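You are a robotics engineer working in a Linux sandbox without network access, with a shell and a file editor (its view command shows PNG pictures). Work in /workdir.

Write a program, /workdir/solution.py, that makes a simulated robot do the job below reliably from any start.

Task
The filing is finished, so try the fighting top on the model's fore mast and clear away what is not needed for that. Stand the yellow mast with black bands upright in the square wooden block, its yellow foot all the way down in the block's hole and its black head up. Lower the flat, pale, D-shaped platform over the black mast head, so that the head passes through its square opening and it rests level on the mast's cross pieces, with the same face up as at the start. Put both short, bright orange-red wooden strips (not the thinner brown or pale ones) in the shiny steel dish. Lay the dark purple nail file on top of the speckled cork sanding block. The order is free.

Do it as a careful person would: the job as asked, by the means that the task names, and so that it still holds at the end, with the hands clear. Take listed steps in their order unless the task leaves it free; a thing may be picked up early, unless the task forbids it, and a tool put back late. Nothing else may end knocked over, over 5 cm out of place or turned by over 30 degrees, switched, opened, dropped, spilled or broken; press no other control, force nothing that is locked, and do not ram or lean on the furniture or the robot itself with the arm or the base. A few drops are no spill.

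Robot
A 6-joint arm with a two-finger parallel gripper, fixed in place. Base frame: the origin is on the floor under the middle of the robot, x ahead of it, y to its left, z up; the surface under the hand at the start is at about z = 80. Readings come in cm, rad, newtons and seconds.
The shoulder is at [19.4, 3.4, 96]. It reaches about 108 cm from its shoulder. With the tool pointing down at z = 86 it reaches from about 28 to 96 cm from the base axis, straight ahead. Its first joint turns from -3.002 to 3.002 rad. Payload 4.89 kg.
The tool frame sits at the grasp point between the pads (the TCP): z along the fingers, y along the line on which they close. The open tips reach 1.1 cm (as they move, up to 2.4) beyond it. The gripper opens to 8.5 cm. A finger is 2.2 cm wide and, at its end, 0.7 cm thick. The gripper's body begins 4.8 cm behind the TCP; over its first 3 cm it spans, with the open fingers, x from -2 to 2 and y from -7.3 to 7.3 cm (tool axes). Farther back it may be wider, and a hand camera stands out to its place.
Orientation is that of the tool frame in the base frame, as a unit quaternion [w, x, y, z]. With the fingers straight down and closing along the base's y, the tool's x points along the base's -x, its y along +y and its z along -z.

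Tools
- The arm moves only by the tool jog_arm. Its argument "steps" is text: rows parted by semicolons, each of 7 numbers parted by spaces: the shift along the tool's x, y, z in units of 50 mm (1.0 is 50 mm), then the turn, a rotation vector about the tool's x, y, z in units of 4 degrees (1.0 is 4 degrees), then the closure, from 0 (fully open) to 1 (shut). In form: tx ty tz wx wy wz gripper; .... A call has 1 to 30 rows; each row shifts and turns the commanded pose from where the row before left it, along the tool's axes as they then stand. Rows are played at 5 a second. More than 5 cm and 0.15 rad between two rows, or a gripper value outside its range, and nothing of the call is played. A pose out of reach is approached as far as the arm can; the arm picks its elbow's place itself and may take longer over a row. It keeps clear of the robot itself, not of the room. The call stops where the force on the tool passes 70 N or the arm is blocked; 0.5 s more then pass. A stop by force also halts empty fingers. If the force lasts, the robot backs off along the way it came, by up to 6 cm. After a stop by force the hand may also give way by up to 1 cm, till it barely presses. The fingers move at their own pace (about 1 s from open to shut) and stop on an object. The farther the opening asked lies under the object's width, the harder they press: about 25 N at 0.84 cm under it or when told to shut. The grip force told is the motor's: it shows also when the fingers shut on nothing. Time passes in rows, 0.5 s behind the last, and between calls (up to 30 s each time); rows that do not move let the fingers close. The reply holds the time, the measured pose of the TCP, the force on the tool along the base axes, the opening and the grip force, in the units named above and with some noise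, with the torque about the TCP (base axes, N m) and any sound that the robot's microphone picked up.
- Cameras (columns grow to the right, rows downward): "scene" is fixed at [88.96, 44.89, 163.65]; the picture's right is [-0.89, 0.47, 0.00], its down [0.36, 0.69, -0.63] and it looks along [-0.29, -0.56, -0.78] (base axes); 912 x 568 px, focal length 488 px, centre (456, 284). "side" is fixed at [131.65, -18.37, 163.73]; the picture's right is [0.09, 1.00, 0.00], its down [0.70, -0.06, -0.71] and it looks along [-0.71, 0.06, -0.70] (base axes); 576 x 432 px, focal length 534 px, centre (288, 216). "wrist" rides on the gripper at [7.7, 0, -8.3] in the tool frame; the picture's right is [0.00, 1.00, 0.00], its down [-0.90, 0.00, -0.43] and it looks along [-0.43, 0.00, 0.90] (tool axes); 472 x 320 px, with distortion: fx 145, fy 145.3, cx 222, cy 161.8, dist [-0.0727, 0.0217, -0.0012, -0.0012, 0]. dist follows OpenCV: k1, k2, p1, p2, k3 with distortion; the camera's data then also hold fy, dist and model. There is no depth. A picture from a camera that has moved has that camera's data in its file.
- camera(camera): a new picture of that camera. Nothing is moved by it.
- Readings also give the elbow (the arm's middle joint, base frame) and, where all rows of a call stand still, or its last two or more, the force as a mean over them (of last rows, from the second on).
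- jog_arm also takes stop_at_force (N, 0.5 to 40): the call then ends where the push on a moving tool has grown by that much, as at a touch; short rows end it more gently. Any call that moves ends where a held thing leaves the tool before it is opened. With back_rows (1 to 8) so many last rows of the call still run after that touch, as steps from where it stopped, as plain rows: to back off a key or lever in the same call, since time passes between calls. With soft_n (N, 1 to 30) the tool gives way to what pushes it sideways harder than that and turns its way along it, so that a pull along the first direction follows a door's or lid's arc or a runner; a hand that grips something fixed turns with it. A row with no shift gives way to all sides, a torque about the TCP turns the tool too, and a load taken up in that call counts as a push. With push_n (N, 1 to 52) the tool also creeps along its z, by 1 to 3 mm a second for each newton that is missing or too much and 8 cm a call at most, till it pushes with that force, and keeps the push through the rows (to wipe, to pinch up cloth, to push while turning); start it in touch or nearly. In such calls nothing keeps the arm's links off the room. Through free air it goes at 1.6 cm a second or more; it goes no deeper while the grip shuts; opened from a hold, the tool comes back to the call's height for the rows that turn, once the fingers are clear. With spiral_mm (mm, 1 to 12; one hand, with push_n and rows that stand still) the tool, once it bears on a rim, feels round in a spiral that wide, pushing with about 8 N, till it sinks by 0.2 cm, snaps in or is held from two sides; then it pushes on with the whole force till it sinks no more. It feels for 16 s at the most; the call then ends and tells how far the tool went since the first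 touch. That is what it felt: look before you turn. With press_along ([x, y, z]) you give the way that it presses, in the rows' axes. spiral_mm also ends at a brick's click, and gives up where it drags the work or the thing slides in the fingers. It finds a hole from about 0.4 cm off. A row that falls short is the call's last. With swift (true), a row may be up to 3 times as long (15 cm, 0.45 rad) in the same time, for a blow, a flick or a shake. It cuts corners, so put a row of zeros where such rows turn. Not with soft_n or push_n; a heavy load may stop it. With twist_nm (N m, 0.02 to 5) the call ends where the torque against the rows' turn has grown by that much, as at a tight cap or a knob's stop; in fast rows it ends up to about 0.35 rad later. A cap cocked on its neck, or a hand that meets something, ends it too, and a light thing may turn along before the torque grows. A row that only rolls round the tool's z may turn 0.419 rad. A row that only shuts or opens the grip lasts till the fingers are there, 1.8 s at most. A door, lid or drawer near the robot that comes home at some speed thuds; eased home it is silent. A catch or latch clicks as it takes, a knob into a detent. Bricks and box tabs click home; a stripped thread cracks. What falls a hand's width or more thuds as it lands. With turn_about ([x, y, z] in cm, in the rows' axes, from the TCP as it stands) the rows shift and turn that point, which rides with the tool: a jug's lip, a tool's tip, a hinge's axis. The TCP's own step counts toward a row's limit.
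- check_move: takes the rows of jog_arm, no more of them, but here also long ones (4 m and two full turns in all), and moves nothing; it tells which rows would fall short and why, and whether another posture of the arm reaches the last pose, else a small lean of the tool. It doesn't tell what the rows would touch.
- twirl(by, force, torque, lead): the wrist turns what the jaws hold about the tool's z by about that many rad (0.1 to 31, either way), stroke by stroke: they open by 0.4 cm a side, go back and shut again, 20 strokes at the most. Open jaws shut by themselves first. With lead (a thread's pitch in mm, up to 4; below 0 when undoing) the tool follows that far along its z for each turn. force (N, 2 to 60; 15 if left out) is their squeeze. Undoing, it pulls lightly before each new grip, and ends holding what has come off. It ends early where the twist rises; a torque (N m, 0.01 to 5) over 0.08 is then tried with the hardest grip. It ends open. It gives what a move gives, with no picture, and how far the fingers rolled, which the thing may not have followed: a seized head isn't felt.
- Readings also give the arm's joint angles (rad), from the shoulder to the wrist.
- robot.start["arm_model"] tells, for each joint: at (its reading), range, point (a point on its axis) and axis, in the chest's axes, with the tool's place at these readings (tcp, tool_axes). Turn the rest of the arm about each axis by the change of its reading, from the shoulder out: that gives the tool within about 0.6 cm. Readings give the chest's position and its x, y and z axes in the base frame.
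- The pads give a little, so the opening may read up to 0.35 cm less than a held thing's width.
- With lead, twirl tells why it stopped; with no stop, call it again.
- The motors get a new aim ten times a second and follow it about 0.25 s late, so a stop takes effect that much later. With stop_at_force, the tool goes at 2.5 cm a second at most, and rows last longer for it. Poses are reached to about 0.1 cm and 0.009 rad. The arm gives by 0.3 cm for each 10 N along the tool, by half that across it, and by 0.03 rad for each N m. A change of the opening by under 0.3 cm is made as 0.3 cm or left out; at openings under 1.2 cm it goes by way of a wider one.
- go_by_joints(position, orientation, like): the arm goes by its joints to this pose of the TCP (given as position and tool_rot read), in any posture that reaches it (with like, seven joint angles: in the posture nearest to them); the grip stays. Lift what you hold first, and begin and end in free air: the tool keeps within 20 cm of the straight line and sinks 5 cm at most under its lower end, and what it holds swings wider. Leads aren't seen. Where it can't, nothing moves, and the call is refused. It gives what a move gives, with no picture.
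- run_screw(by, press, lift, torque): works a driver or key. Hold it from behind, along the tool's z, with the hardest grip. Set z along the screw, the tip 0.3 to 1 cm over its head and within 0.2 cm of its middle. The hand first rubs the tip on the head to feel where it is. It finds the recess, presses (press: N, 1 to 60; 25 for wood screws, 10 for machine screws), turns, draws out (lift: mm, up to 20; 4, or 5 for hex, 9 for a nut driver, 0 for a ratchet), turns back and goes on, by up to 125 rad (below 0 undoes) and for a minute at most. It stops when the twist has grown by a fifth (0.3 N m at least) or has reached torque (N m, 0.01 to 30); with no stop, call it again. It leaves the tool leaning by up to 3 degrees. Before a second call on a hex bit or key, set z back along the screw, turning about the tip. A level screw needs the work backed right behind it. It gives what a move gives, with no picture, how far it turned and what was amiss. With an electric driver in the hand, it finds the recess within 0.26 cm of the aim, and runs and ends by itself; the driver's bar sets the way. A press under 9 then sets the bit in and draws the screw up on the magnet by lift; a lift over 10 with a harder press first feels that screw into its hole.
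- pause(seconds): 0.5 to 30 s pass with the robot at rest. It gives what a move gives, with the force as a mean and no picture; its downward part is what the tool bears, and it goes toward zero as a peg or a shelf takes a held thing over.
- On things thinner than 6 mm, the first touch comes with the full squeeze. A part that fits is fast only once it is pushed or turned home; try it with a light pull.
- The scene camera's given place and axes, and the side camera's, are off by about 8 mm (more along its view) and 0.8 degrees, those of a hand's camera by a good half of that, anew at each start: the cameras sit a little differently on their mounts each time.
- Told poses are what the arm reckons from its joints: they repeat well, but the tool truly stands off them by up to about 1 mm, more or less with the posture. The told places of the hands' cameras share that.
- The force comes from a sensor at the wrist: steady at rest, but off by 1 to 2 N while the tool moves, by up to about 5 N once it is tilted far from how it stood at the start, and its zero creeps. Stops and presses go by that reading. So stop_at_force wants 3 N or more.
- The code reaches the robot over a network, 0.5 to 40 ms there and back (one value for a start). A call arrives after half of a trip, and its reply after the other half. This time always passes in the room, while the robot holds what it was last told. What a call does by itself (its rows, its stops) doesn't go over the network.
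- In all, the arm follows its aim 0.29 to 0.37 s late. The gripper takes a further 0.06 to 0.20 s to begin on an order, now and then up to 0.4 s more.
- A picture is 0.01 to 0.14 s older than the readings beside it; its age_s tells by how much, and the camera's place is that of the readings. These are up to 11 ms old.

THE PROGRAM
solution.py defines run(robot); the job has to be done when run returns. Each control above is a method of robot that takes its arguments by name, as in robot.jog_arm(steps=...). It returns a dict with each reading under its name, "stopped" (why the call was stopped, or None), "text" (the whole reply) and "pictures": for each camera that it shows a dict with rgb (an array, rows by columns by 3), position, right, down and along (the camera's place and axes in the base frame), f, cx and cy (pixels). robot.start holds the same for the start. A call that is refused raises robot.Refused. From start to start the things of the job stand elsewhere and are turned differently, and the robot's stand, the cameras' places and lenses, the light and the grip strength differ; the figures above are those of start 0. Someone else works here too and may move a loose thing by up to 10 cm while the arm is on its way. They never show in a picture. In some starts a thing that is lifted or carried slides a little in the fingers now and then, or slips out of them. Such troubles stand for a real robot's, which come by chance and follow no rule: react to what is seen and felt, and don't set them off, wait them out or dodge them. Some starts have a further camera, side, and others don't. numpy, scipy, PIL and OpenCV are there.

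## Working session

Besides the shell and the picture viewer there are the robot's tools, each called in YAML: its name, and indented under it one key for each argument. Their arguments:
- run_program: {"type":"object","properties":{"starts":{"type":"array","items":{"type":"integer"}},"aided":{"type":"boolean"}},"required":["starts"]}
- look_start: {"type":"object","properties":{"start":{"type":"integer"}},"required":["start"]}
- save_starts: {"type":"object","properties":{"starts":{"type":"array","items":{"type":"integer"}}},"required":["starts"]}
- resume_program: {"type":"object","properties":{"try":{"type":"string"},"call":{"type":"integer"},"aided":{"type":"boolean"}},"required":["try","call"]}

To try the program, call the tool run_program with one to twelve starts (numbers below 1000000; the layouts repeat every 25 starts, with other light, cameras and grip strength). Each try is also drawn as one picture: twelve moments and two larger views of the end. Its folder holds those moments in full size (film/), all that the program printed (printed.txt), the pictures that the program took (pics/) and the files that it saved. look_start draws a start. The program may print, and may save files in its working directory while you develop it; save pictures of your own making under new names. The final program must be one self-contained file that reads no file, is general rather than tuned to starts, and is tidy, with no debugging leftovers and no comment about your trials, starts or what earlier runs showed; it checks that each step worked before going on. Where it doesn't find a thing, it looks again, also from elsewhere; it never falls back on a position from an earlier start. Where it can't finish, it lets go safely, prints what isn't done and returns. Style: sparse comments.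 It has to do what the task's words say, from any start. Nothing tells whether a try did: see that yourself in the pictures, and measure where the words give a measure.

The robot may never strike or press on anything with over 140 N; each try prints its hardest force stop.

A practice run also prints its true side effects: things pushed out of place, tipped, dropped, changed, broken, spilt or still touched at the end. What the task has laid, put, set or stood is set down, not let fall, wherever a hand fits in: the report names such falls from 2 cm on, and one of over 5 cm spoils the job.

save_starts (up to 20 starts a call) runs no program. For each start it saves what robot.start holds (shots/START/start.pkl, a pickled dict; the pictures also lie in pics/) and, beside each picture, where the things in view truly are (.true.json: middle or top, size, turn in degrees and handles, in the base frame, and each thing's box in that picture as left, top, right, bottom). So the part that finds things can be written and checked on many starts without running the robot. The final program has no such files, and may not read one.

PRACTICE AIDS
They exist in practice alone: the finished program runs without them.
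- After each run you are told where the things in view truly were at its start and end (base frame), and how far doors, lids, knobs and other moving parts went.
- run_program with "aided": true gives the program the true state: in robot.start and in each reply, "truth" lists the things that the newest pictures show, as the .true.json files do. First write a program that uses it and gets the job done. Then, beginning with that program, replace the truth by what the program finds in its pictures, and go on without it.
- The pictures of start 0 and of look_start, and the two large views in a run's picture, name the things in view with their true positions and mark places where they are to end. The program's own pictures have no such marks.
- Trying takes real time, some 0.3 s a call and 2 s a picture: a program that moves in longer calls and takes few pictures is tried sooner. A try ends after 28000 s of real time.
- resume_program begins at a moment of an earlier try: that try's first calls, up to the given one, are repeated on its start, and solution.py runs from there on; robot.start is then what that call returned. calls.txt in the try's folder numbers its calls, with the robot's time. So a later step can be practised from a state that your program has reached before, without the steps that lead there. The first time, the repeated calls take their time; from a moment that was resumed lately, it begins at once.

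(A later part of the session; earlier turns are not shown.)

View /workdir/v/a.png

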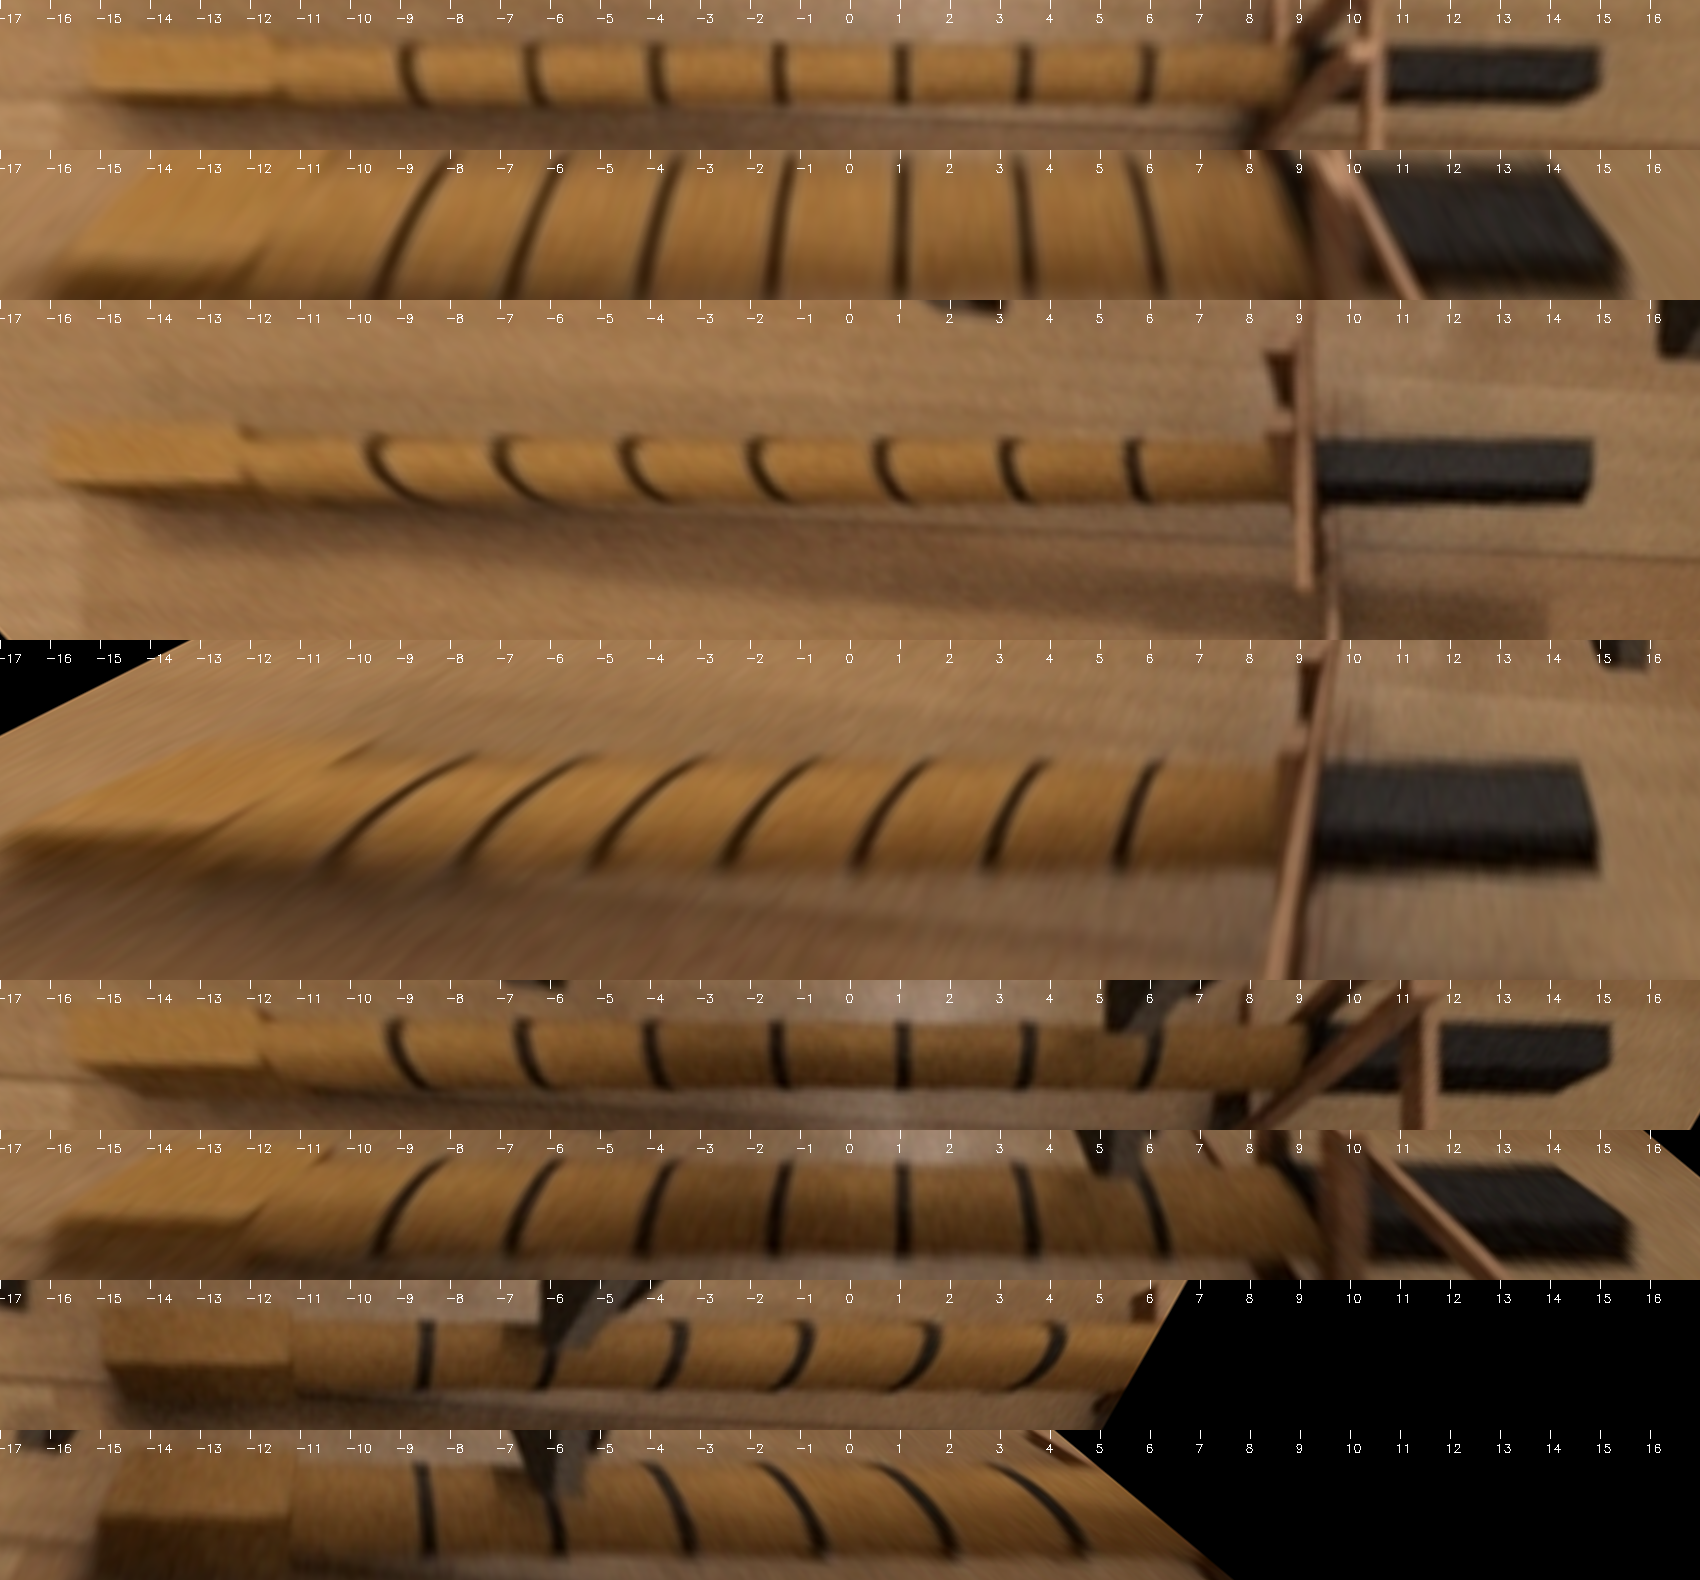

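```bash
cd /workdir; cat > exlib.py <<'E'
import numpy as np, pickle, time
from scipy.spatial.transform import Rotation as Rot
D=np.radians
def Rq(q): return Rot.from_quat([q[1],q[2],q[3],q[0]]).as_matrix()
def down(yaw, pitch=0.0):
    x=np.array([np.cos(yaw),np.sin(yaw),0]); z=np.array([0,0,-1.]); R=np.c_[x,np.cross(z,x),z]
    return R@Rot.from_rotvec([0,pitch,0]).as_matrix()
class A:
    def __init__(s,robot):
        s.r=robot; s.g=0.0; s.log=[]; s.upd(robot.start); s.p=s.mp.copy(); s.R=s.mR.copy()
    def upd(s,o):
        s.o=o; s.mp=np.array(o['position'],float); s.mR=Rq(o['tool_rot']); return o
    def rows(s,p,R,g,step=4.0,ang=0.13):
        w=Rot.from_matrix(s.R.T@R).as_rotvec(); d=np.array(p)-s.p
        n=max(1,int(np.ceil(max(np.linalg.norm(d)/step,np.linalg.norm(w)/ang))))
        out=[];Rk=s.R
        for k in range(n):
            out.append([*(Rk.T@d/n/5),*(np.degrees(w)/n/4),g]); Rk=Rk@Rot.from_rotvec(w/n).as_matrix()
        return out
    def fmt(s,rows): return '; '.join(' '.join('%.6f'%v for v in r) for r in rows)
    def jog(s,rows,**k):
        p0=s.p.copy()
        o=s.upd(s.r.jog_arm(steps=s.fmt(rows),**k))
        for r in rows:
            s.p=s.p+s.R@np.array(r[:3])*5; s.R=s.R@Rot.from_rotvec(D(np.array(r[3:6])*4)).as_matrix()
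        if o['stopped'] or 'push_n' in k:
            d=s.p-p0
            s.p=p0+d*((s.mp-p0)@d)/(d@d) if d@d>1e-6 else s.mp.copy()
        print('jog',len(rows),k,'t',o['time_s'],o['position'],'err',np.round(s.mp-s.p,2),np.round(np.degrees(Rot.from_matrix(s.mR@s.R.T).as_rotvec()),2),'F',o['contact_force'],o['ft_torque'],'w',o['grip_width'],o['grasp_force'],(o['stopped'] or '')[:60])
        return o
    def go(s,p,R=None,g=None,step=4.0,still=1,**k):
        if g is not None: s.g=g
        R=s.R if R is None else R
        rows=s.rows(p,R,s.g,step)+[[0]*6+[s.g]]*still
        for i in range(0,len(rows),30): o=s.jog(rows[i:i+30],**k)
        return o
    def grip(s,g,n=1):
        s.g=g; return s.jog([[0]*6+[g]]*n)
    def shot(s,tag,cam='wrist'):
        o=s.r.camera(camera=cam); s.log.append((tag,cam,o,s.o))
        for t in o.get('truth',[]):
            if t['name'] in('fore mast','mast holding block'): print('   ',tag,t['name'],t['centre'],t['yaw'],t['tilt'])
        return o
    def save(s): pickle.dump(s.log,open('log.pkl','wb'))
E
cat exlib.py > solution.py; cat >> solution.py <<'E'
def run(robot):
    a=A(robot); T={}
    for t in robot.start['truth']: T.setdefault(t['name'],t)
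    c=robot.check_move(steps='0 0 1 0 0 0 0; -20 0 0 0 0 0 0'); print(c)
    c=robot.check_move(steps='0 0 1 0 0 0 0'); print(c)
    a.go([60,-35,104],down(D(180),0.44)); a.shot('mat1')
    a.go([62,-35,96],down(D(180),0.0)); a.shot('mat2')
    a.go([66,-40,96],down(D(100),0.0)); a.shot('mat3')
    a.go([66,-40,96],down(D(180),0.0))
    a.go([66,-30,96],down(D(260),0.0)); a.shot('mat4')
    a.go([66,-30,96],down(D(180),0.0))
    a.go([60,-20,96],down(D(90),0.0))
    m=np.array(T['fore mast']['centre']); tl=D(4.9)
    u=np.array([-.7071*np.cos(tl),-.7071*np.cos(tl),np.sin(tl)]); F=m-14.75*u
    L=7.4; G=F+L*u; R=down(D(45),-(D(45)-tl)); print('tool z',R[:,2],R[:,0])
    corner=np.array([-1.1,0,2.41]); p=np.array([G[0],G[1],80.15])-R@corner
    a.go(p+[0,0,10],R,g=0.6); a.shot('pre'); a.go(p+[0,0,1]); a.go(p,step=0.3,stop_at_force=5); a.shot('at'); a.grip(1.0,2); a.shot('grip')
    Ft=a.mR.T@(F-a.mp); ut=a.mR.T@u; print('foot in tool',Ft,ut)
    Ft[1]=0
    a.go(p+[0,0,12]); a.shot('lift')
    b=np.array(T['mast block socket']['top']); b[2]=84.2
    R2=down(D(45),D(45)); print('u up',R2@ut)
    a.go(np.array([60,-10,100]),R2); a.shot('up'); a.shot('up','scene')
    def foot(d,**k): return a.go(b+d-R2@Ft,R2,**k)
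    foot([-2,-2,4]); a.shot('over'); foot([-1.5,-1.5,0.5]); a.shot('behind')
    print('SMALL MOVES')
    for d in (0.02,0.02,0.02,0.05,0.05,0.1,0.1,0.2,-0.02,-0.05,-0.1,-0.2,-0.2): a.go(a.p+[d,0,0],still=2)
    foot([-1.5,-1.5,0.5])
    foot([-1.5,-1.5,-0.5],step=0.1,stop_at_force=3); a.shot('touch'); print('foot z',(a.mp+a.mR@Ft))
    foot([-1.5,-1.5,0.5])
    for off in ((0,0),(.05,0),(-.05,0),(0,.05),(0,-.05),(.1,0),(-.1,0),(0,.1),(0,-.1)):
        d=np.array([.7071*(off[0]-off[1]),.7071*(off[0]+off[1]),0])
        print('OFF',off)
        foot(d+[0,0,0.5],still=2); foot(d+[0,0,-0.6],step=0.1,stop_at_force=3); print('  foot',np.round(a.mp+a.mR@Ft-b,2)); a.shot('try'); foot(d+[0,0,0.5])
    d=np.array([0.2,0.1,0]); foot(d+[0,0,0.3],still=2)
    o=a.jog([[0]*6+[1.0]]*10,push_n=8,spiral_mm=5,press_along=list(R2.T@[0,0,-1])); print(o['text']); print('  foot',np.round(a.mp+a.mR@Ft-b,2)); a.shot('spiral')
    o=a.go(a.p-[0,0,(a.mp+a.mR@Ft-b)[2]+3.6],step=0.2,stop_at_force=8);  print('  foot',np.round(a.mp+a.mR@Ft-b,2)); a.shot('in')
    a.grip(0.6); a.go(a.p+[4,4,1]); a.shot('free'); a.go(a.p+[10,10,1]); a.shot('free','scene')
    a.go([58,-12,122],down(D(135))); a.go([b[0],b[1],122]); a.shot('top'); a.go([b[0],b[1],114],g=0); a.shot('top2')
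    a.go([b[0]-3,b[1]+3,114]); a.shot('top3'); a.go([b[0]+5,b[1]-5,114]); a.shot('top4')
    a.save()
E
```

```text
(no output)
```

run_program:
  starts: [0]
  aided: true

```text
start 0: the program ran to its end; ended at 126 s after 111 calls; force stops 21, the hardest at 104 N; side effects: mast block was pushed out of place; picture: runs/003_start0/film.png
truly, at the start (base frame, cm): fore mast middle [61.7, -4.8, 81.8], turned 45.0 degrees; mast block socket top [42.4, -28.3, 80.8], turned -135.0 degrees; fighting top middle [77.9, -46.0, 80.5], turned -72.0 degrees; mast crosstrees top [55.0, -11.5, 82.6], turned 45.0 degrees; notched trestletree middle [59.5, -48.6, 80.5], turned 111.0 degrees; parts dish top [24.3, -40.9, 81.0], turned -16.0 degrees; notched trestletree middle [64.4, -47.5, 80.5], turned -95.0 degrees; nail file middle [80.0, -23.5, 80.5], turned -57.0 degrees; sanding block middle [86.6, 16.2, 81.5], turned 33.0 degrees; drill switch middle [48.4, -70.0, 97.7], turned to -12.0 degrees (shut -12.0, open 12.0); steel parts dish middle [24.3, -40.9, 81.5], turned -16.0 degrees; drill feed lever middle [45.4, -76.2, 102.1], turned to -0.0 degrees (shut 0.0, open 60.0); cotton rag middle [38.3, -59.3, 80.1], its own corners [[36.8, -50.1, 80.1], [36.8, -50.2, 80.3], [47.2, -61.0, 80.2], [47.2, -60.8, 80.1]], 52% lying open; drill quill middle [49.5, -73.5, 95.1], slid to -0.0 (shut 0.0, open 3.0); mast holding block middle [42.4, -28.3, 82.1], turned -135.0 degrees; drill chuck middle [49.5, -73.5, 89.9], turned to 0.0 degrees (shut 0.0, open 360.0)
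truly, at the end (base frame, cm): fore mast middle [60.6, -11.9, 81.8], turned 54.0 degrees; mast block socket top [33.6, -38.2, 80.8], turned -136.0 degrees; fighting top middle [77.9, -46.0, 80.5], turned -72.0 degrees; mast crosstrees top [55.0, -19.5, 82.6], turned 54.0 degrees; notched trestletree middle [59.5, -48.6, 80.5], turned 111.0 degrees; parts dish top [24.0, -41.0, 81.0], turned -14.0 degrees; notched trestletree middle [64.4, -47.5, 80.5], turned -95.0 degrees; nail file middle [80.0, -23.5, 80.5], turned -57.0 degrees; sanding block middle [86.6, 16.2, 81.5], turned 33.0 degrees; mast holding block middle [33.6, -38.2, 82.1], turned -136.0 degrees; walnut batten middle [69.2, -28.5, 80.4], turned -174.0 degrees; empty zip bag middle [69.1, -36.5, 80.4], its own corners [[72.8, -29.6, 80.4], [60.7, -35.3, 80.4], [64.6, -43.7, 80.4], [76.8, -37.9, 80.4]], 100% lying open; drill switch middle [48.4, -70.0, 97.7], turned to -12.0 degrees (shut -12.0, open 12.0); steel parts dish middle [24.0, -41.0, 81.5], turned -14.0 degrees; cotton rag middle [38.3, -59.3, 80.1], its own corners [[36.8, -50.1, 80.1], [36.8, -50.2, 80.3], [47.2, -61.0, 80.2], [47.2, -60.8, 80.1]], 52% lying open
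truly, parts that move: drill switch turns from -12 (shut) to 12 (open) degrees: -12 at the start, -12 to -12 on the way, -12 at the end; drill feed lever turns from 0 (shut) to 60 (open) degrees: -0 at the start, -0 to -0 on the way, -0 at the end; drill quill slides from 0 (shut) to 30 (open) mm: -0 at the start, -0 to -0 on the way, -0 at the end; drill chuck turns from 0 (shut) to 360 (open) degrees: 0 at the start, 0 to 0 on the way, 0 at the end
chest axes: [[1.0, 0.0, 0.0], [0.0, 1.0, -0.0001], [0.0, 0.0001, 1.0]]
stops so far: 21, the hardest at 104 N
  foot [ 0.86 -4.48  2.92]
    spiral fore mast [56.1, -13.5, 81.8] 42.0 85
    spiral mast holding block [33.6, -38.2, 82.1] -136.0 0
jog 30 {'stop_at_force': 8} t 109.5 [41.33, -34.72, 82.51] err [-0.01 -0.01  0.  ] [-3.58  1.42 -2.62] F [2.4, 3.3, 6.6] [0.09, -0.06, 0.03] w 0.0 18.5 stopped in row 3: the force on the tool changed by as much a
jog 4 {'stop_at_force': 8} t 110.7 [41.33, -34.72, 82.51] err [-0.01 -0.01  0.  ] [-3.58  1.42 -2.62] F [2.3, 3.4, 6.5] [0.08, -0.12, 0.01] w 0.0 18.0 stopped in row 3: the force on the tool changed by as much a
  foot [ 0.83 -4.5   2.93]
    in fore mast [56.1, -13.5, 81.8] 42.0 85
    in mast holding block [33.6, -38.2, 82.1] -136.0 0
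jog 1 {} t 113.1 [41.31, -34.73, 82.5] err [-0.03 -0.02 -0.01] [-3.19  1.31 -2.49] F [0.1, 0.4, 0.0] [-0.04, -0.04, -0.01] w 3.4 0.0 
jog 3 {} t 114.3 [45.46, -30.96, 83.04] err [ 0.12 -0.25 -0.47] [-4.16  1.92 -2.35] F [0.2, 0.1, 0.0] [-0.01, -0.03, 0.04] w 3.4 0.1 
    free fore mast [56.1, -13.5, 81.8] 42.0 85
    free mast holding block [33.6, -38.2, 82.1] -136.0 0
jog 5 {} t 116.0 [55.81, -21.28, 83.01] err [ 0.47 -0.57 -1.5 ] [-4.26  1.88 -2.39] F [0.3, -0.3, 0.1] [0.01, -0.03, 0.06] w 3.4 0.1 
    free fore mast [58.4, -10.8, 81.8] 62.0 85
    free mast holding block [33.6, -38.2, 82.1] -136.0 0
jog 15 {} t 119.6 [60.04, -9.97, 119.66] err [ 2.04  2.03 -2.34] [-4.49  1.74 -2.18] F [-0.4, 0.2, -0.1] [-0.04, -0.05, -0.02] w 3.4 0.1 
jog 7 {} t 121.6 [43.84, -25.58, 121.3] err [ 1.44  2.72 -0.7 ] [-4.34  1.8  -2.33] F [0.3, 0.3, -0.1] [-0.01, 0.05, -0.02] w 3.4 0.0 
    top fore mast [60.6, -11.9, 81.8] 54.0 85
    top mast holding block [33.6, -38.2, 82.1] -136.0 0
jog 3 {} t 122.8 [43.56, -26.14, 113.37] err [ 1.16  2.16 -0.63] [-4.19  1.86 -2.22] F [-0.1, 0.2, 0.5] [-0.01, -0.04, 0.03] w 8.51 0.1 
    top2 fore mast [60.6, -11.9, 81.8] 54.0 85
    top2 mast holding block [33.6, -38.2, 82.1] -136.0 0
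jog 3 {} t 124.1 [40.76, -23.03, 113.25] err [ 1.36  2.27 -0.75] [-4.3   1.9  -2.33] F [0.5, -0.3, 0.3] [0.06, 0.06, 0.0] w 8.51 0.1 
    top3 fore mast [60.6, -11.9, 81.8] 54.0 85
    top3 mast holding block [33.6, -38.2, 82.1] -136.0 0
jog 4 {} t 125.5 [48.42, -31.33, 113.55] err [ 1.02  1.97 -0.45] [-4.15  1.97 -2.33] F [-0.1, 0.4, 0.1] [-0.05, 0.0, 0.01] w 8.51 0.0 
    top4 fore mast [60.6, -11.9, 81.8] 54.0 85
    top4 mast holding block [33.6, -38.2, 82.1] -136.0 0
```

```bash
cd /workdir; head -62 runs/003_start0/printed.txt | cut -c1-330
```

```text
{'stopped': None, 'text': 'would fall short: row 2 (row 2: joint 3 at its end (1 is at the shoulder); short by 55.1 cm and 0.0 rad; no clear posture reaches the last pose from here)', 'would fall short': 'row 2 (row 2: joint 3 at its end (1 is at the shoulder); short by 55.1 cm and 0.0 rad; no clear posture reaches the last pose
{'stopped': None, 'text': 'every row is in reach', 'every row is in reach': '', 'truth': [{'name': 'fore mast', 'centre': [61.7, -4.8, 81.8], 'size': [5.0, 6.4, 29.5], 'yaw': 45.0, 'tilt': 85, 'foot_top_z': [78.1, 85.5]}, {'name': 'mast block socket', 'top': [42.4, -28.3, 80.8], 'size': [1.2, 1.2], 'yaw': -135.0}, {'name': 'figh
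jog 9 {} t 2.5 [60.02, -34.95, 103.97] err [ 0.02  0.05 -0.03] [0.   0.08 0.  ] F [0.4, 0.7, 0.4] [-0.07, 0.02, 0.05] w 8.51 0.0 
    mat1 fore mast [61.7, -4.8, 81.8] 45.0 85
    mat1 mast holding block [42.4, -28.3, 82.1] -135.0 0
jog 5 {} t 4.1 [62.0, -35.0, 95.96] err [ 0.   -0.   -0.04] [-0.    0.11 -0.23] F [-0.1, -0.2, 0.4] [0.06, -0.03, 0.0] w 8.51 0.0 
    mat2 fore mast [61.7, -4.8, 81.8] 45.0 85
    mat2 mast holding block [42.4, -28.3, 82.1] -135.0 0
jog 12 {} t 7.1 [66.05, -40.0, 96.03] err [ 0.05 -0.    0.03] [-0.06 -0.25  0.23] F [-0.5, 0.5, -0.2] [-0.09, -0.08, 0.0] w 8.51 0.1 
    mat3 fore mast [61.7, -4.8, 81.8] 45.0 85
jog 12 {} t 10.1 [66.05, -40.02, 95.99] err [ 0.05 -0.02 -0.01] [-0.   -0.11 -0.11] F [-0.3, 0.0, 0.0] [0.02, -0.05, -0.01] w 8.51 0.1 
jog 12 {} t 13.1 [66.0, -29.99, 95.93] err [ 0.    0.01 -0.07] [-0.1  -0.24 -0.14] F [0.1, -0.3, -0.1] [0.04, 0.0, 0.0] w 8.51 0.1 
    mat4 fore mast [61.7, -4.8, 81.8] 45.0 85
jog 12 {} t 16.2 [65.99, -30.0, 95.93] err [-0.01  0.   -0.07] [-0.34  0.    0.23] F [0.2, -0.4, -0.1] [0.04, 0.01, -0.01] w 8.51 0.1 
jog 14 {} t 19.6 [59.99, -20.03, 95.98] err [-0.01 -0.03 -0.02] [-0.32  0.    0.  ] F [0.5, -0.6, 0.2] [0.12, 0.08, 0.01] w 8.51 0.0 
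tool z [-0.45546419 -0.45546419 -0.7649214 ] [ 0.54088111  0.54088111 -0.64412363]
jog 9 {} t 22.0 [68.52, 2.16, 91.2] err [-0.05  0.09 -0.08] [0.05 0.09 0.18] F [0.5, 0.5, 1.2] [0.01, -0.02, -0.03] w 3.45 0.0 
    pre fore mast [61.7, -4.8, 81.8] 45.0 85
jog 4 {} t 23.4 [68.53, 2.08, 82.46] err [-0.04  0.01  0.18] [-0.19  0.11  0.23] F [-0.8, -0.3, 8.9] [0.0, 0.11, -0.1] w 3.45 0.1 
jog 5 {'stop_at_force': 5} t 24.5 [68.52, 2.1, 82.46] err [-0.05  0.03  0.  ] [-0.13  0.13  0.1 ] F [0.6, 1.2, 2.7] [0.02, 0.05, -0.06] w 3.45 0.1 stopped in row 3: the force on the tool changed by as much a
    at fore mast [61.7, -4.8, 81.8] 45.0 85
jog 2 {} t 26.1 [68.54, 2.13, 82.55] err [-0.03  0.06  0.09] [-0.13  0.13  0.1 ] F [0.0, 0.9, 4.6] [0.02, 0.06, -0.07] w 1.08 24.5 
    grip fore mast [61.6, -4.8, 81.8] 45.0 85
foot in tool [ 5.08254342  0.07221201 -1.67298409] [-0.81529578 -0.00169938  0.57902579]
jog 4 {} t 27.6 [68.58, 2.12, 93.29] err [0.01 0.05 0.01] [-0.13  0.13  0.1 ] F [0.9, 0.8, 0.2] [-0.07, 0.09, -0.04] w 1.08 25.2 
    lift fore mast [61.7, -4.8, 92.5] 45.0 85
u up [-0.11933664 -0.11693335 -0.98593424]
jog 13 {} t 30.8 [60.02, -9.99, 100.02] err [0.02 0.01 0.02] [0.06 0.23 0.11] F [0.8, 0.7, 0.3] [-0.03, 0.04, 0.02] w 1.08 25.1 
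    up fore mast [57.4, -12.5, 91.8] -135.0 141
    up mast holding block [42.4, -28.3, 82.1] -135.0 0
    up fore mast [57.4, -12.5, 91.8] -135.0 141
    up mast holding block [42.4, -28.3, 82.1] -135.0 0
jog 10 {} t 32.0 [51.15, -19.08, 93.01] err [ 0.01  0.07 -0.1 ] [ 0.22 -0.15  0.15] F [0.3, 0.7, 0.0] [-0.09, -0.02, 0.03] w 0.0 18.4 stopped in row 4: the held thing left the tool; the commande
    over fore mast [56.1, -13.5, 81.8] 42.0 85
    over mast holding block [42.3, -28.4, 82.1] -135.0 0
jog 7 {} t 34.1 [41.53, -29.59, 84.01] err [-0.35 -0.86  1.12] [-0.51 -0.29  0.07] F [-2.3, 0.8, 5.4] [-0.11, 0.06, -0.04] w 0.0 18.1 stopped in row 7: the force on the tool passed its limit at 
    behind fore mast [56.1, -13.5, 81.8] 42.0 85
    behind mast holding block [37.7, -33.6, 82.1] -131.0 0
SMALL MOVES
jog 3 {} t 35.3 [41.6, -29.44, 84.1] err [-0.3  -0.71  1.21] [-0.47 -0.39  0.06] F [0.1, 0.3, 0.0] [-0.04, -0.04, -0.02] w 0.0 18.0 
jog 3 {} t 36.5 [41.6, -29.44, 84.11] err [-0.32 -0.71  1.22] [-0.47 -0.39  0.06] F [0.2, 0.3, 0.0] [-0.03, -0.04, 0.0] w 0.0 18.4 
jog 3 {} t 37.8 [41.6, -29.44, 84.1] err [-0.34 -0.71  1.21] [-0.47 -0.39  0.06] F [0.2, 0.0, 0.0] [-0.01, -0.02, 0.01] w 0.0 18.4 
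jog 3 {} t 39.0 [41.7, -29.46, 84.08] err [-0.29 -0.73  1.19] [-0.47 -0.39  0.06] F [0.1, 0.2, 0.3] [-0.05, -0.01, 0.0] w 0.0 18.3 
jog 3 {} t 40.2 [41.7, -29.46, 84.09] err [-0.34 -0.73  1.2 ] [-0.47 -0.39  0.06] F [-0.1, 0.2, 0.1] [-0.04, -0.04, -0.01] w 0.0 18.0 
jog 3 {} t 41.4 [41.84, -29.44, 84.08] err [-0.3  -0.71  1.19] [-0.47 -0.39  0.06] F [0.0, 0.1, -0.1] [-0.03, -0.07, 0.01] w 0.0 17.9 
jog 3 {} t 42.6 [41.93, -29.44, 84.09] err [-0.31 -0.71  1.2 ] [-0.47 -0.39  0.06] F [0.3, 0.5, 0.2] [-0.07, -0.03, 0.01] w 0.0 17.8 
jog 3 {} t 43.8 [42.17, -29.48, 84.1] err [-0.27 -0.75  1.21] [-0.41 -0.52  0.08] F [0.2, 0.4, 0.1] [-0.05, -0.01, 0.04] w 0.0 18.0 
jog 3 {} t 45.0 [42.17, -29.48, 84.1] err [-0.25 -0.75  1.21] [-0.47 -0.39  0.06] F [0.2, 0.3, 0.1] [-0.04, -0.01, 0.03] w 0.0 18.8 
jog 3 {} t 46.3 [42.07, -29.45, 84.1] err [-0.3  -0.72  1.21] [-0.47 -0.39  0.06] F [0.0, -0.3, 0.0] [0.03, -0.05, 0.06] w 0.0 18.3 
jog 3 {} t 47.5 [42.07, -29.45, 84.1] err [-0.2  -0.72  1.21] [-0.47 -0.39  0.06] F [0.1, -0.1, 0.1] [0.01, -0.03, 0.06] w 0.0 18.3 
jog 3 {} t 48.7 [41.84, -29.42, 84.1] err [-0.23 -0.69  1.21] [-0.47 -0.39  0.06] F [0.7, 0.1, 0.2] [-0.01, 0.0, 0.08] w 0.0 18.9 
jog 3 {} t 49.9 [41.57, -29.44, 84.11] err [-0.3  -0.71  1.22] [-0.47 -0.39  0.06] F [0.6, 0.5, 0.2] [-0.07, 0.0, 0.03] w 0.0 18.2 
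jog 3 {} t 51.0 [40.15, -31.45, 83.8] err [-0.65 -1.61  2.1 ] [-0.89 -0.24 -0.35] F [0.1, 0.8, 0.5] [-0.11, -0.01, -0.03] w 0.0 18.5 stopped in row 3: the force on the tool passed its limit at 
jog 30 {'stop_at_force': 3} t 52.2 [40.12, -31.48, 83.75] err [-0.91 -1.88  1.65] [-0.99 -0.39 -0.31] F [0.0, 0.7, 0.3] [-0.09, -0.03, -0.04] w 0.0 18.1 stopped in row 3: the force on the tool changed by as much a
jog 8 {'stop_at_force': 3} t 53.3 [40.11, -31.56, 83.77] err [-0.91 -1.95  1.69] [-0.99 -0.39 -0.31] F [0.4, 0.5, 0.2] [-0.08, -0.01, 0.02] w 0.0 18.1 stopped in row 3: the force on the tool changed by as much a
    touch fore mast [56.1, -13.5, 81.8] 42.0 85
    touch mast holding block [35.8, -36.0, 82.1] -132.0 0
foot z [ 41.79150748 -29.78206416  88.52842413]
jog 2 {} t 54.3 [38.78, -33.4, 83.6] err [-0.98 -2.48  3.01] [-2.81  0.07 -0.55] F [0.0, -0.2, 0.3] [-0.02, -0.04, 0.03] w 0.0 17.7 stopped in row 2: the force on the tool passed its limit at 
OFF (0, 0)
jog 3 {} t 55.5 [39.76, -32.47, 82.87] err [-0.94 -2.47  2.95] [-2.26 -0.2  -0.65] F [0.0, -0.3, 0.4] [-0.02, -0.05, 0.05] w 0.0 18.5 
jog 12 {'stop_at_force': 3} t 57.3 [39.76, -32.46, 82.54] err [-0.94 -2.46  0.  ] [-2.4  -0.15 -0.68] F [0.3, 0.6, 0.8] [-0.07, 0.01, 0.05] w 0.0 18.3 stopped in row 6: the force on the tool changed by as much a
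```

```bash
cd /workdir; python3 - <<'E'
s=open('solution.py').read()
s=s.replace("R=down(D(45),-(D(45)-tl))","R=down(D(45),(D(45)-tl))").replace("R2=down(D(45),D(45)); print('u up',R2@ut)","R2=down(D(45),-D(45)); print('u up',R2@ut); assert (R2@ut)[2]>0.99")
s=s.replace("        return o\n    def go","        if o['stopped'] and 'as much as was asked' not in o['stopped'] and 'push_n' not in k:\n            s.save(); raise RuntimeError(o['stopped'])\n        return o\n    def go")
s=s.replace("            if t['name'] in('fore mast','mast holding block')","            if tag[:3]!='mat' and t['name'] in('fore mast','mast holding block')")
s=s.replace("    c=robot.check_move(steps='0 0 1 0 0 0 0; -20 0 0 0 0 0 0'); print(c)\n    c=robot.check_move(steps='0 0 1 0 0 0 0'); print(c)\n","")
s=s.replace("o=s.jog(rows[i:i+30],**k)\n","\n            o=s.jog(rows[i:i+30],**k)\n            if o['stopped']: break\n")
open('solution.py','w').write(s)
open('exlib.py','w').write(s[:s.index('def run(')])
E
```

```text
(no output)
```

run_program:
  starts: [0]
  aided: true

```text
start 0: the program ran to its end; ended at 128 s after 99 calls; force stops 0; side effects: none; picture: runs/004_start0/film.png
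truly, at the start (base frame, cm): fore mast middle [61.7, -4.8, 81.8], turned 45.0 degrees; mast block socket top [42.4, -28.3, 80.8], turned -135.0 degrees; fighting top middle [77.9, -46.0, 80.5], turned -72.0 degrees; mast crosstrees top [55.0, -11.5, 82.6], turned 45.0 degrees; notched trestletree middle [59.5, -48.6, 80.5], turned 111.0 degrees; parts dish top [24.3, -40.9, 81.0], turned -16.0 degrees; notched trestletree middle [64.4, -47.5, 80.5], turned -95.0 degrees; nail file middle [80.0, -23.5, 80.5], turned -57.0 degrees; sanding block middle [86.6, 16.2, 81.5], turned 33.0 degrees; drill switch middle [48.4, -70.0, 97.7], turned to -12.0 degrees (shut -12.0, open 12.0); steel parts dish middle [24.3, -40.9, 81.5], turned -16.0 degrees; drill feed lever middle [45.4, -76.2, 102.1], turned to -0.0 degrees (shut 0.0, open 60.0); cotton rag middle [38.3, -59.3, 80.1], its own corners [[36.8, -50.1, 80.1], [36.8, -50.2, 80.3], [47.2, -61.0, 80.2], [47.2, -60.8, 80.1]], 52% lying open; drill quill middle [49.5, -73.5, 95.1], slid to -0.0 (shut 0.0, open 3.0); mast holding block middle [42.4, -28.3, 82.1], turned -135.0 degrees; drill chuck middle [49.5, -73.5, 89.9], turned to 0.0 degrees (shut 0.0, open 360.0)
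truly, at the end (base frame, cm): fore mast middle [38.0, -40.9, 84.0], turned -26.0 degrees; mast block socket top [42.7, -27.9, 80.8], turned -135.0 degrees; fighting top middle [77.9, -46.0, 80.5], turned -72.0 degrees; mast crosstrees top [33.9, -49.4, 83.2], turned -26.0 degrees; notched trestletree middle [59.5, -48.6, 80.5], turned 111.0 degrees; parts dish top [24.3, -40.9, 81.0], turned -17.0 degrees; notched trestletree middle [64.4, -47.5, 80.5], turned -95.0 degrees; nail file middle [80.0, -23.5, 80.5], turned -57.0 degrees; sanding block middle [86.6, 16.2, 81.5], turned 33.0 degrees; mast holding block middle [42.7, -27.9, 82.1], turned -135.0 degrees; empty zip bag middle [69.1, -36.5, 80.4], its own corners [[72.8, -29.6, 80.4], [60.7, -35.3, 80.4], [64.6, -43.7, 80.4], [76.8, -37.9, 80.4]], 100% lying open; drill switch middle [48.4, -70.0, 97.7], turned to -12.0 degrees (shut -12.0, open 12.0); walnut batten middle [69.2, -28.5, 80.4], turned -174.0 degrees; steel parts dish middle [24.3, -40.9, 81.5], turned -17.0 degrees; cotton rag middle [38.3, -59.3, 80.1], its own corners [[36.8, -50.1, 80.1], [36.8, -50.2, 80.3], [47.2, -61.0, 80.2], [47.2, -60.8, 80.1]], 52% lying open; drill quill middle [49.5, -73.5, 95.1], slid to -0.0 (shut 0.0, open 3.0)
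truly, parts that move: drill switch turns from -12 (shut) to 12 (open) degrees: -12 at the start, -12 to -12 on the way, -12 at the end; drill feed lever turns from 0 (shut) to 60 (open) degrees: -0 at the start, -0 to -0 on the way, -0 at the end; drill quill slides from 0 (shut) to 30 (open) mm: -0 at the start, -0 to -0 on the way, -0 at the end; drill chuck turns from 0 (shut) to 360 (open) degrees: 0 at the start, 0 to 0 on the way, 0 at the end
25.1
joint angles: [-0.548, 0.274, 0.0, 1.998, 2.021, 2.325, 1.915]
elbow: [16.2, -5.41, 136.9]
joints allow a turn about the tool's z of: [1.047, -4.887]
the tool went since the first touch: [0.55, 0.14, -0.36]
chest position: [-0.01, 0.03, 96.01]
chest axes: [[1.0, 0.0, 0.0001], [0.0, 1.0, -0.0001], [-0.0001, 0.0001, 1.0]]
  foot [ 0.76  0.3  -0.41]
    spiral fore mast [41.8, -29.8, 98.5] 53.0 16
    spiral mast holding block [42.7, -27.9, 82.1] -135.0 0
jog 17 {'stop_at_force': 8} t 113.7 [44.21, -27.15, 91.94] err [-0.06 -0.12  0.  ] [ 0.3   0.11 -0.59] F [1.5, 0.8, 0.4] [-0.06, 0.13, -0.1] w 1.08 24.2 stopped in row 4: the force on the tool changed by as much a
  foot [ 0.74  0.16 -0.48]
    in fore mast [41.4, -30.0, 98.5] 51.0 18
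    in mast holding block [42.7, -27.9, 82.1] -135.0 0
jog 1 {} t 115.0 [44.32, -27.11, 91.94] err [ 0.05 -0.08  0.  ] [ 0.24  0.08 -0.46] F [0.8, 0.8, 1.3] [-0.01, 0.02, -0.05] w 3.4 0.1 
jog 3 {} t 116.2 [48.35, -23.11, 92.96] err [ 0.08 -0.08  0.02] [ 0.01  0.17 -0.92] F [0.8, 0.6, 0.6] [-0.04, 0.06, -0.04] w 3.4 0.1 
    free fore mast [38.0, -40.9, 84.0] -26.0 95
    free mast holding block [42.7, -27.9, 82.1] -135.0 0
jog 5 {} t 117.8 [58.48, -13.28, 93.97] err [ 0.21 -0.25  0.03] [ 0.01  0.17 -0.92] F [0.4, 0.8, 0.8] [-0.04, 0.01, 0.0] w 3.4 0.1 
    free fore mast [38.0, -40.9, 84.0] -26.0 95
    free mast holding block [42.7, -27.9, 82.1] -135.0 0
jog 15 {} t 121.5 [58.22, -12.27, 122.0] err [ 0.22 -0.27 -0.  ] [-0.3  -0.12 -0.65] F [0.0, 0.1, -0.2] [0.01, 0.0, -0.01] w 3.4 0.1 
jog 7 {} t 123.5 [42.37, -28.36, 121.99] err [-0.03 -0.06 -0.01] [-0.3  -0.12 -0.65] F [0.5, 0.1, 0.0] [0.0, 0.07, -0.03] w 3.4 0.0 
    top fore mast [38.0, -40.9, 84.0] -26.0 95
    top mast holding block [42.7, -27.9, 82.1] -135.0 0
jog 4 {} t 125.5 [42.37, -28.39, 113.96] err [-0.03 -0.09 -0.04] [-0.11  0.04 -0.65] F [0.4, 0.0, 0.7] [0.01, 0.05, 0.02] w 8.51 0.1 
    top2 fore mast [38.0, -40.9, 84.0] -26.0 95
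    top2 mast holding block [42.7, -27.9, 82.1] -135.0 0
jog 3 {} t 126.8 [39.4, -25.27, 113.96] err [ 0.    0.03 -0.04] [-0.    0.   -0.65] F [0.2, 0.1, 0.2] [0.0, 0.0, 0.0] w 8.51 0.1 
    top3 fore mast [38.0, -40.9, 84.0] -26.0 95
    top3 mast holding block [42.7, -27.9, 82.1] -135.0 0
jog 4 {} t 128.2 [47.38, -33.43, 113.93] err [-0.02 -0.13 -0.07] [ 0.04  0.11 -0.65] F [-0.3, 0.2, -0.1] [-0.02, -0.04, 0.01] w 8.51 0.0 
    top4 fore mast [38.0, -40.9, 84.0] -26.0 95
    top4 mast holding block [42.7, -27.9, 82.1] -135.0 0
```

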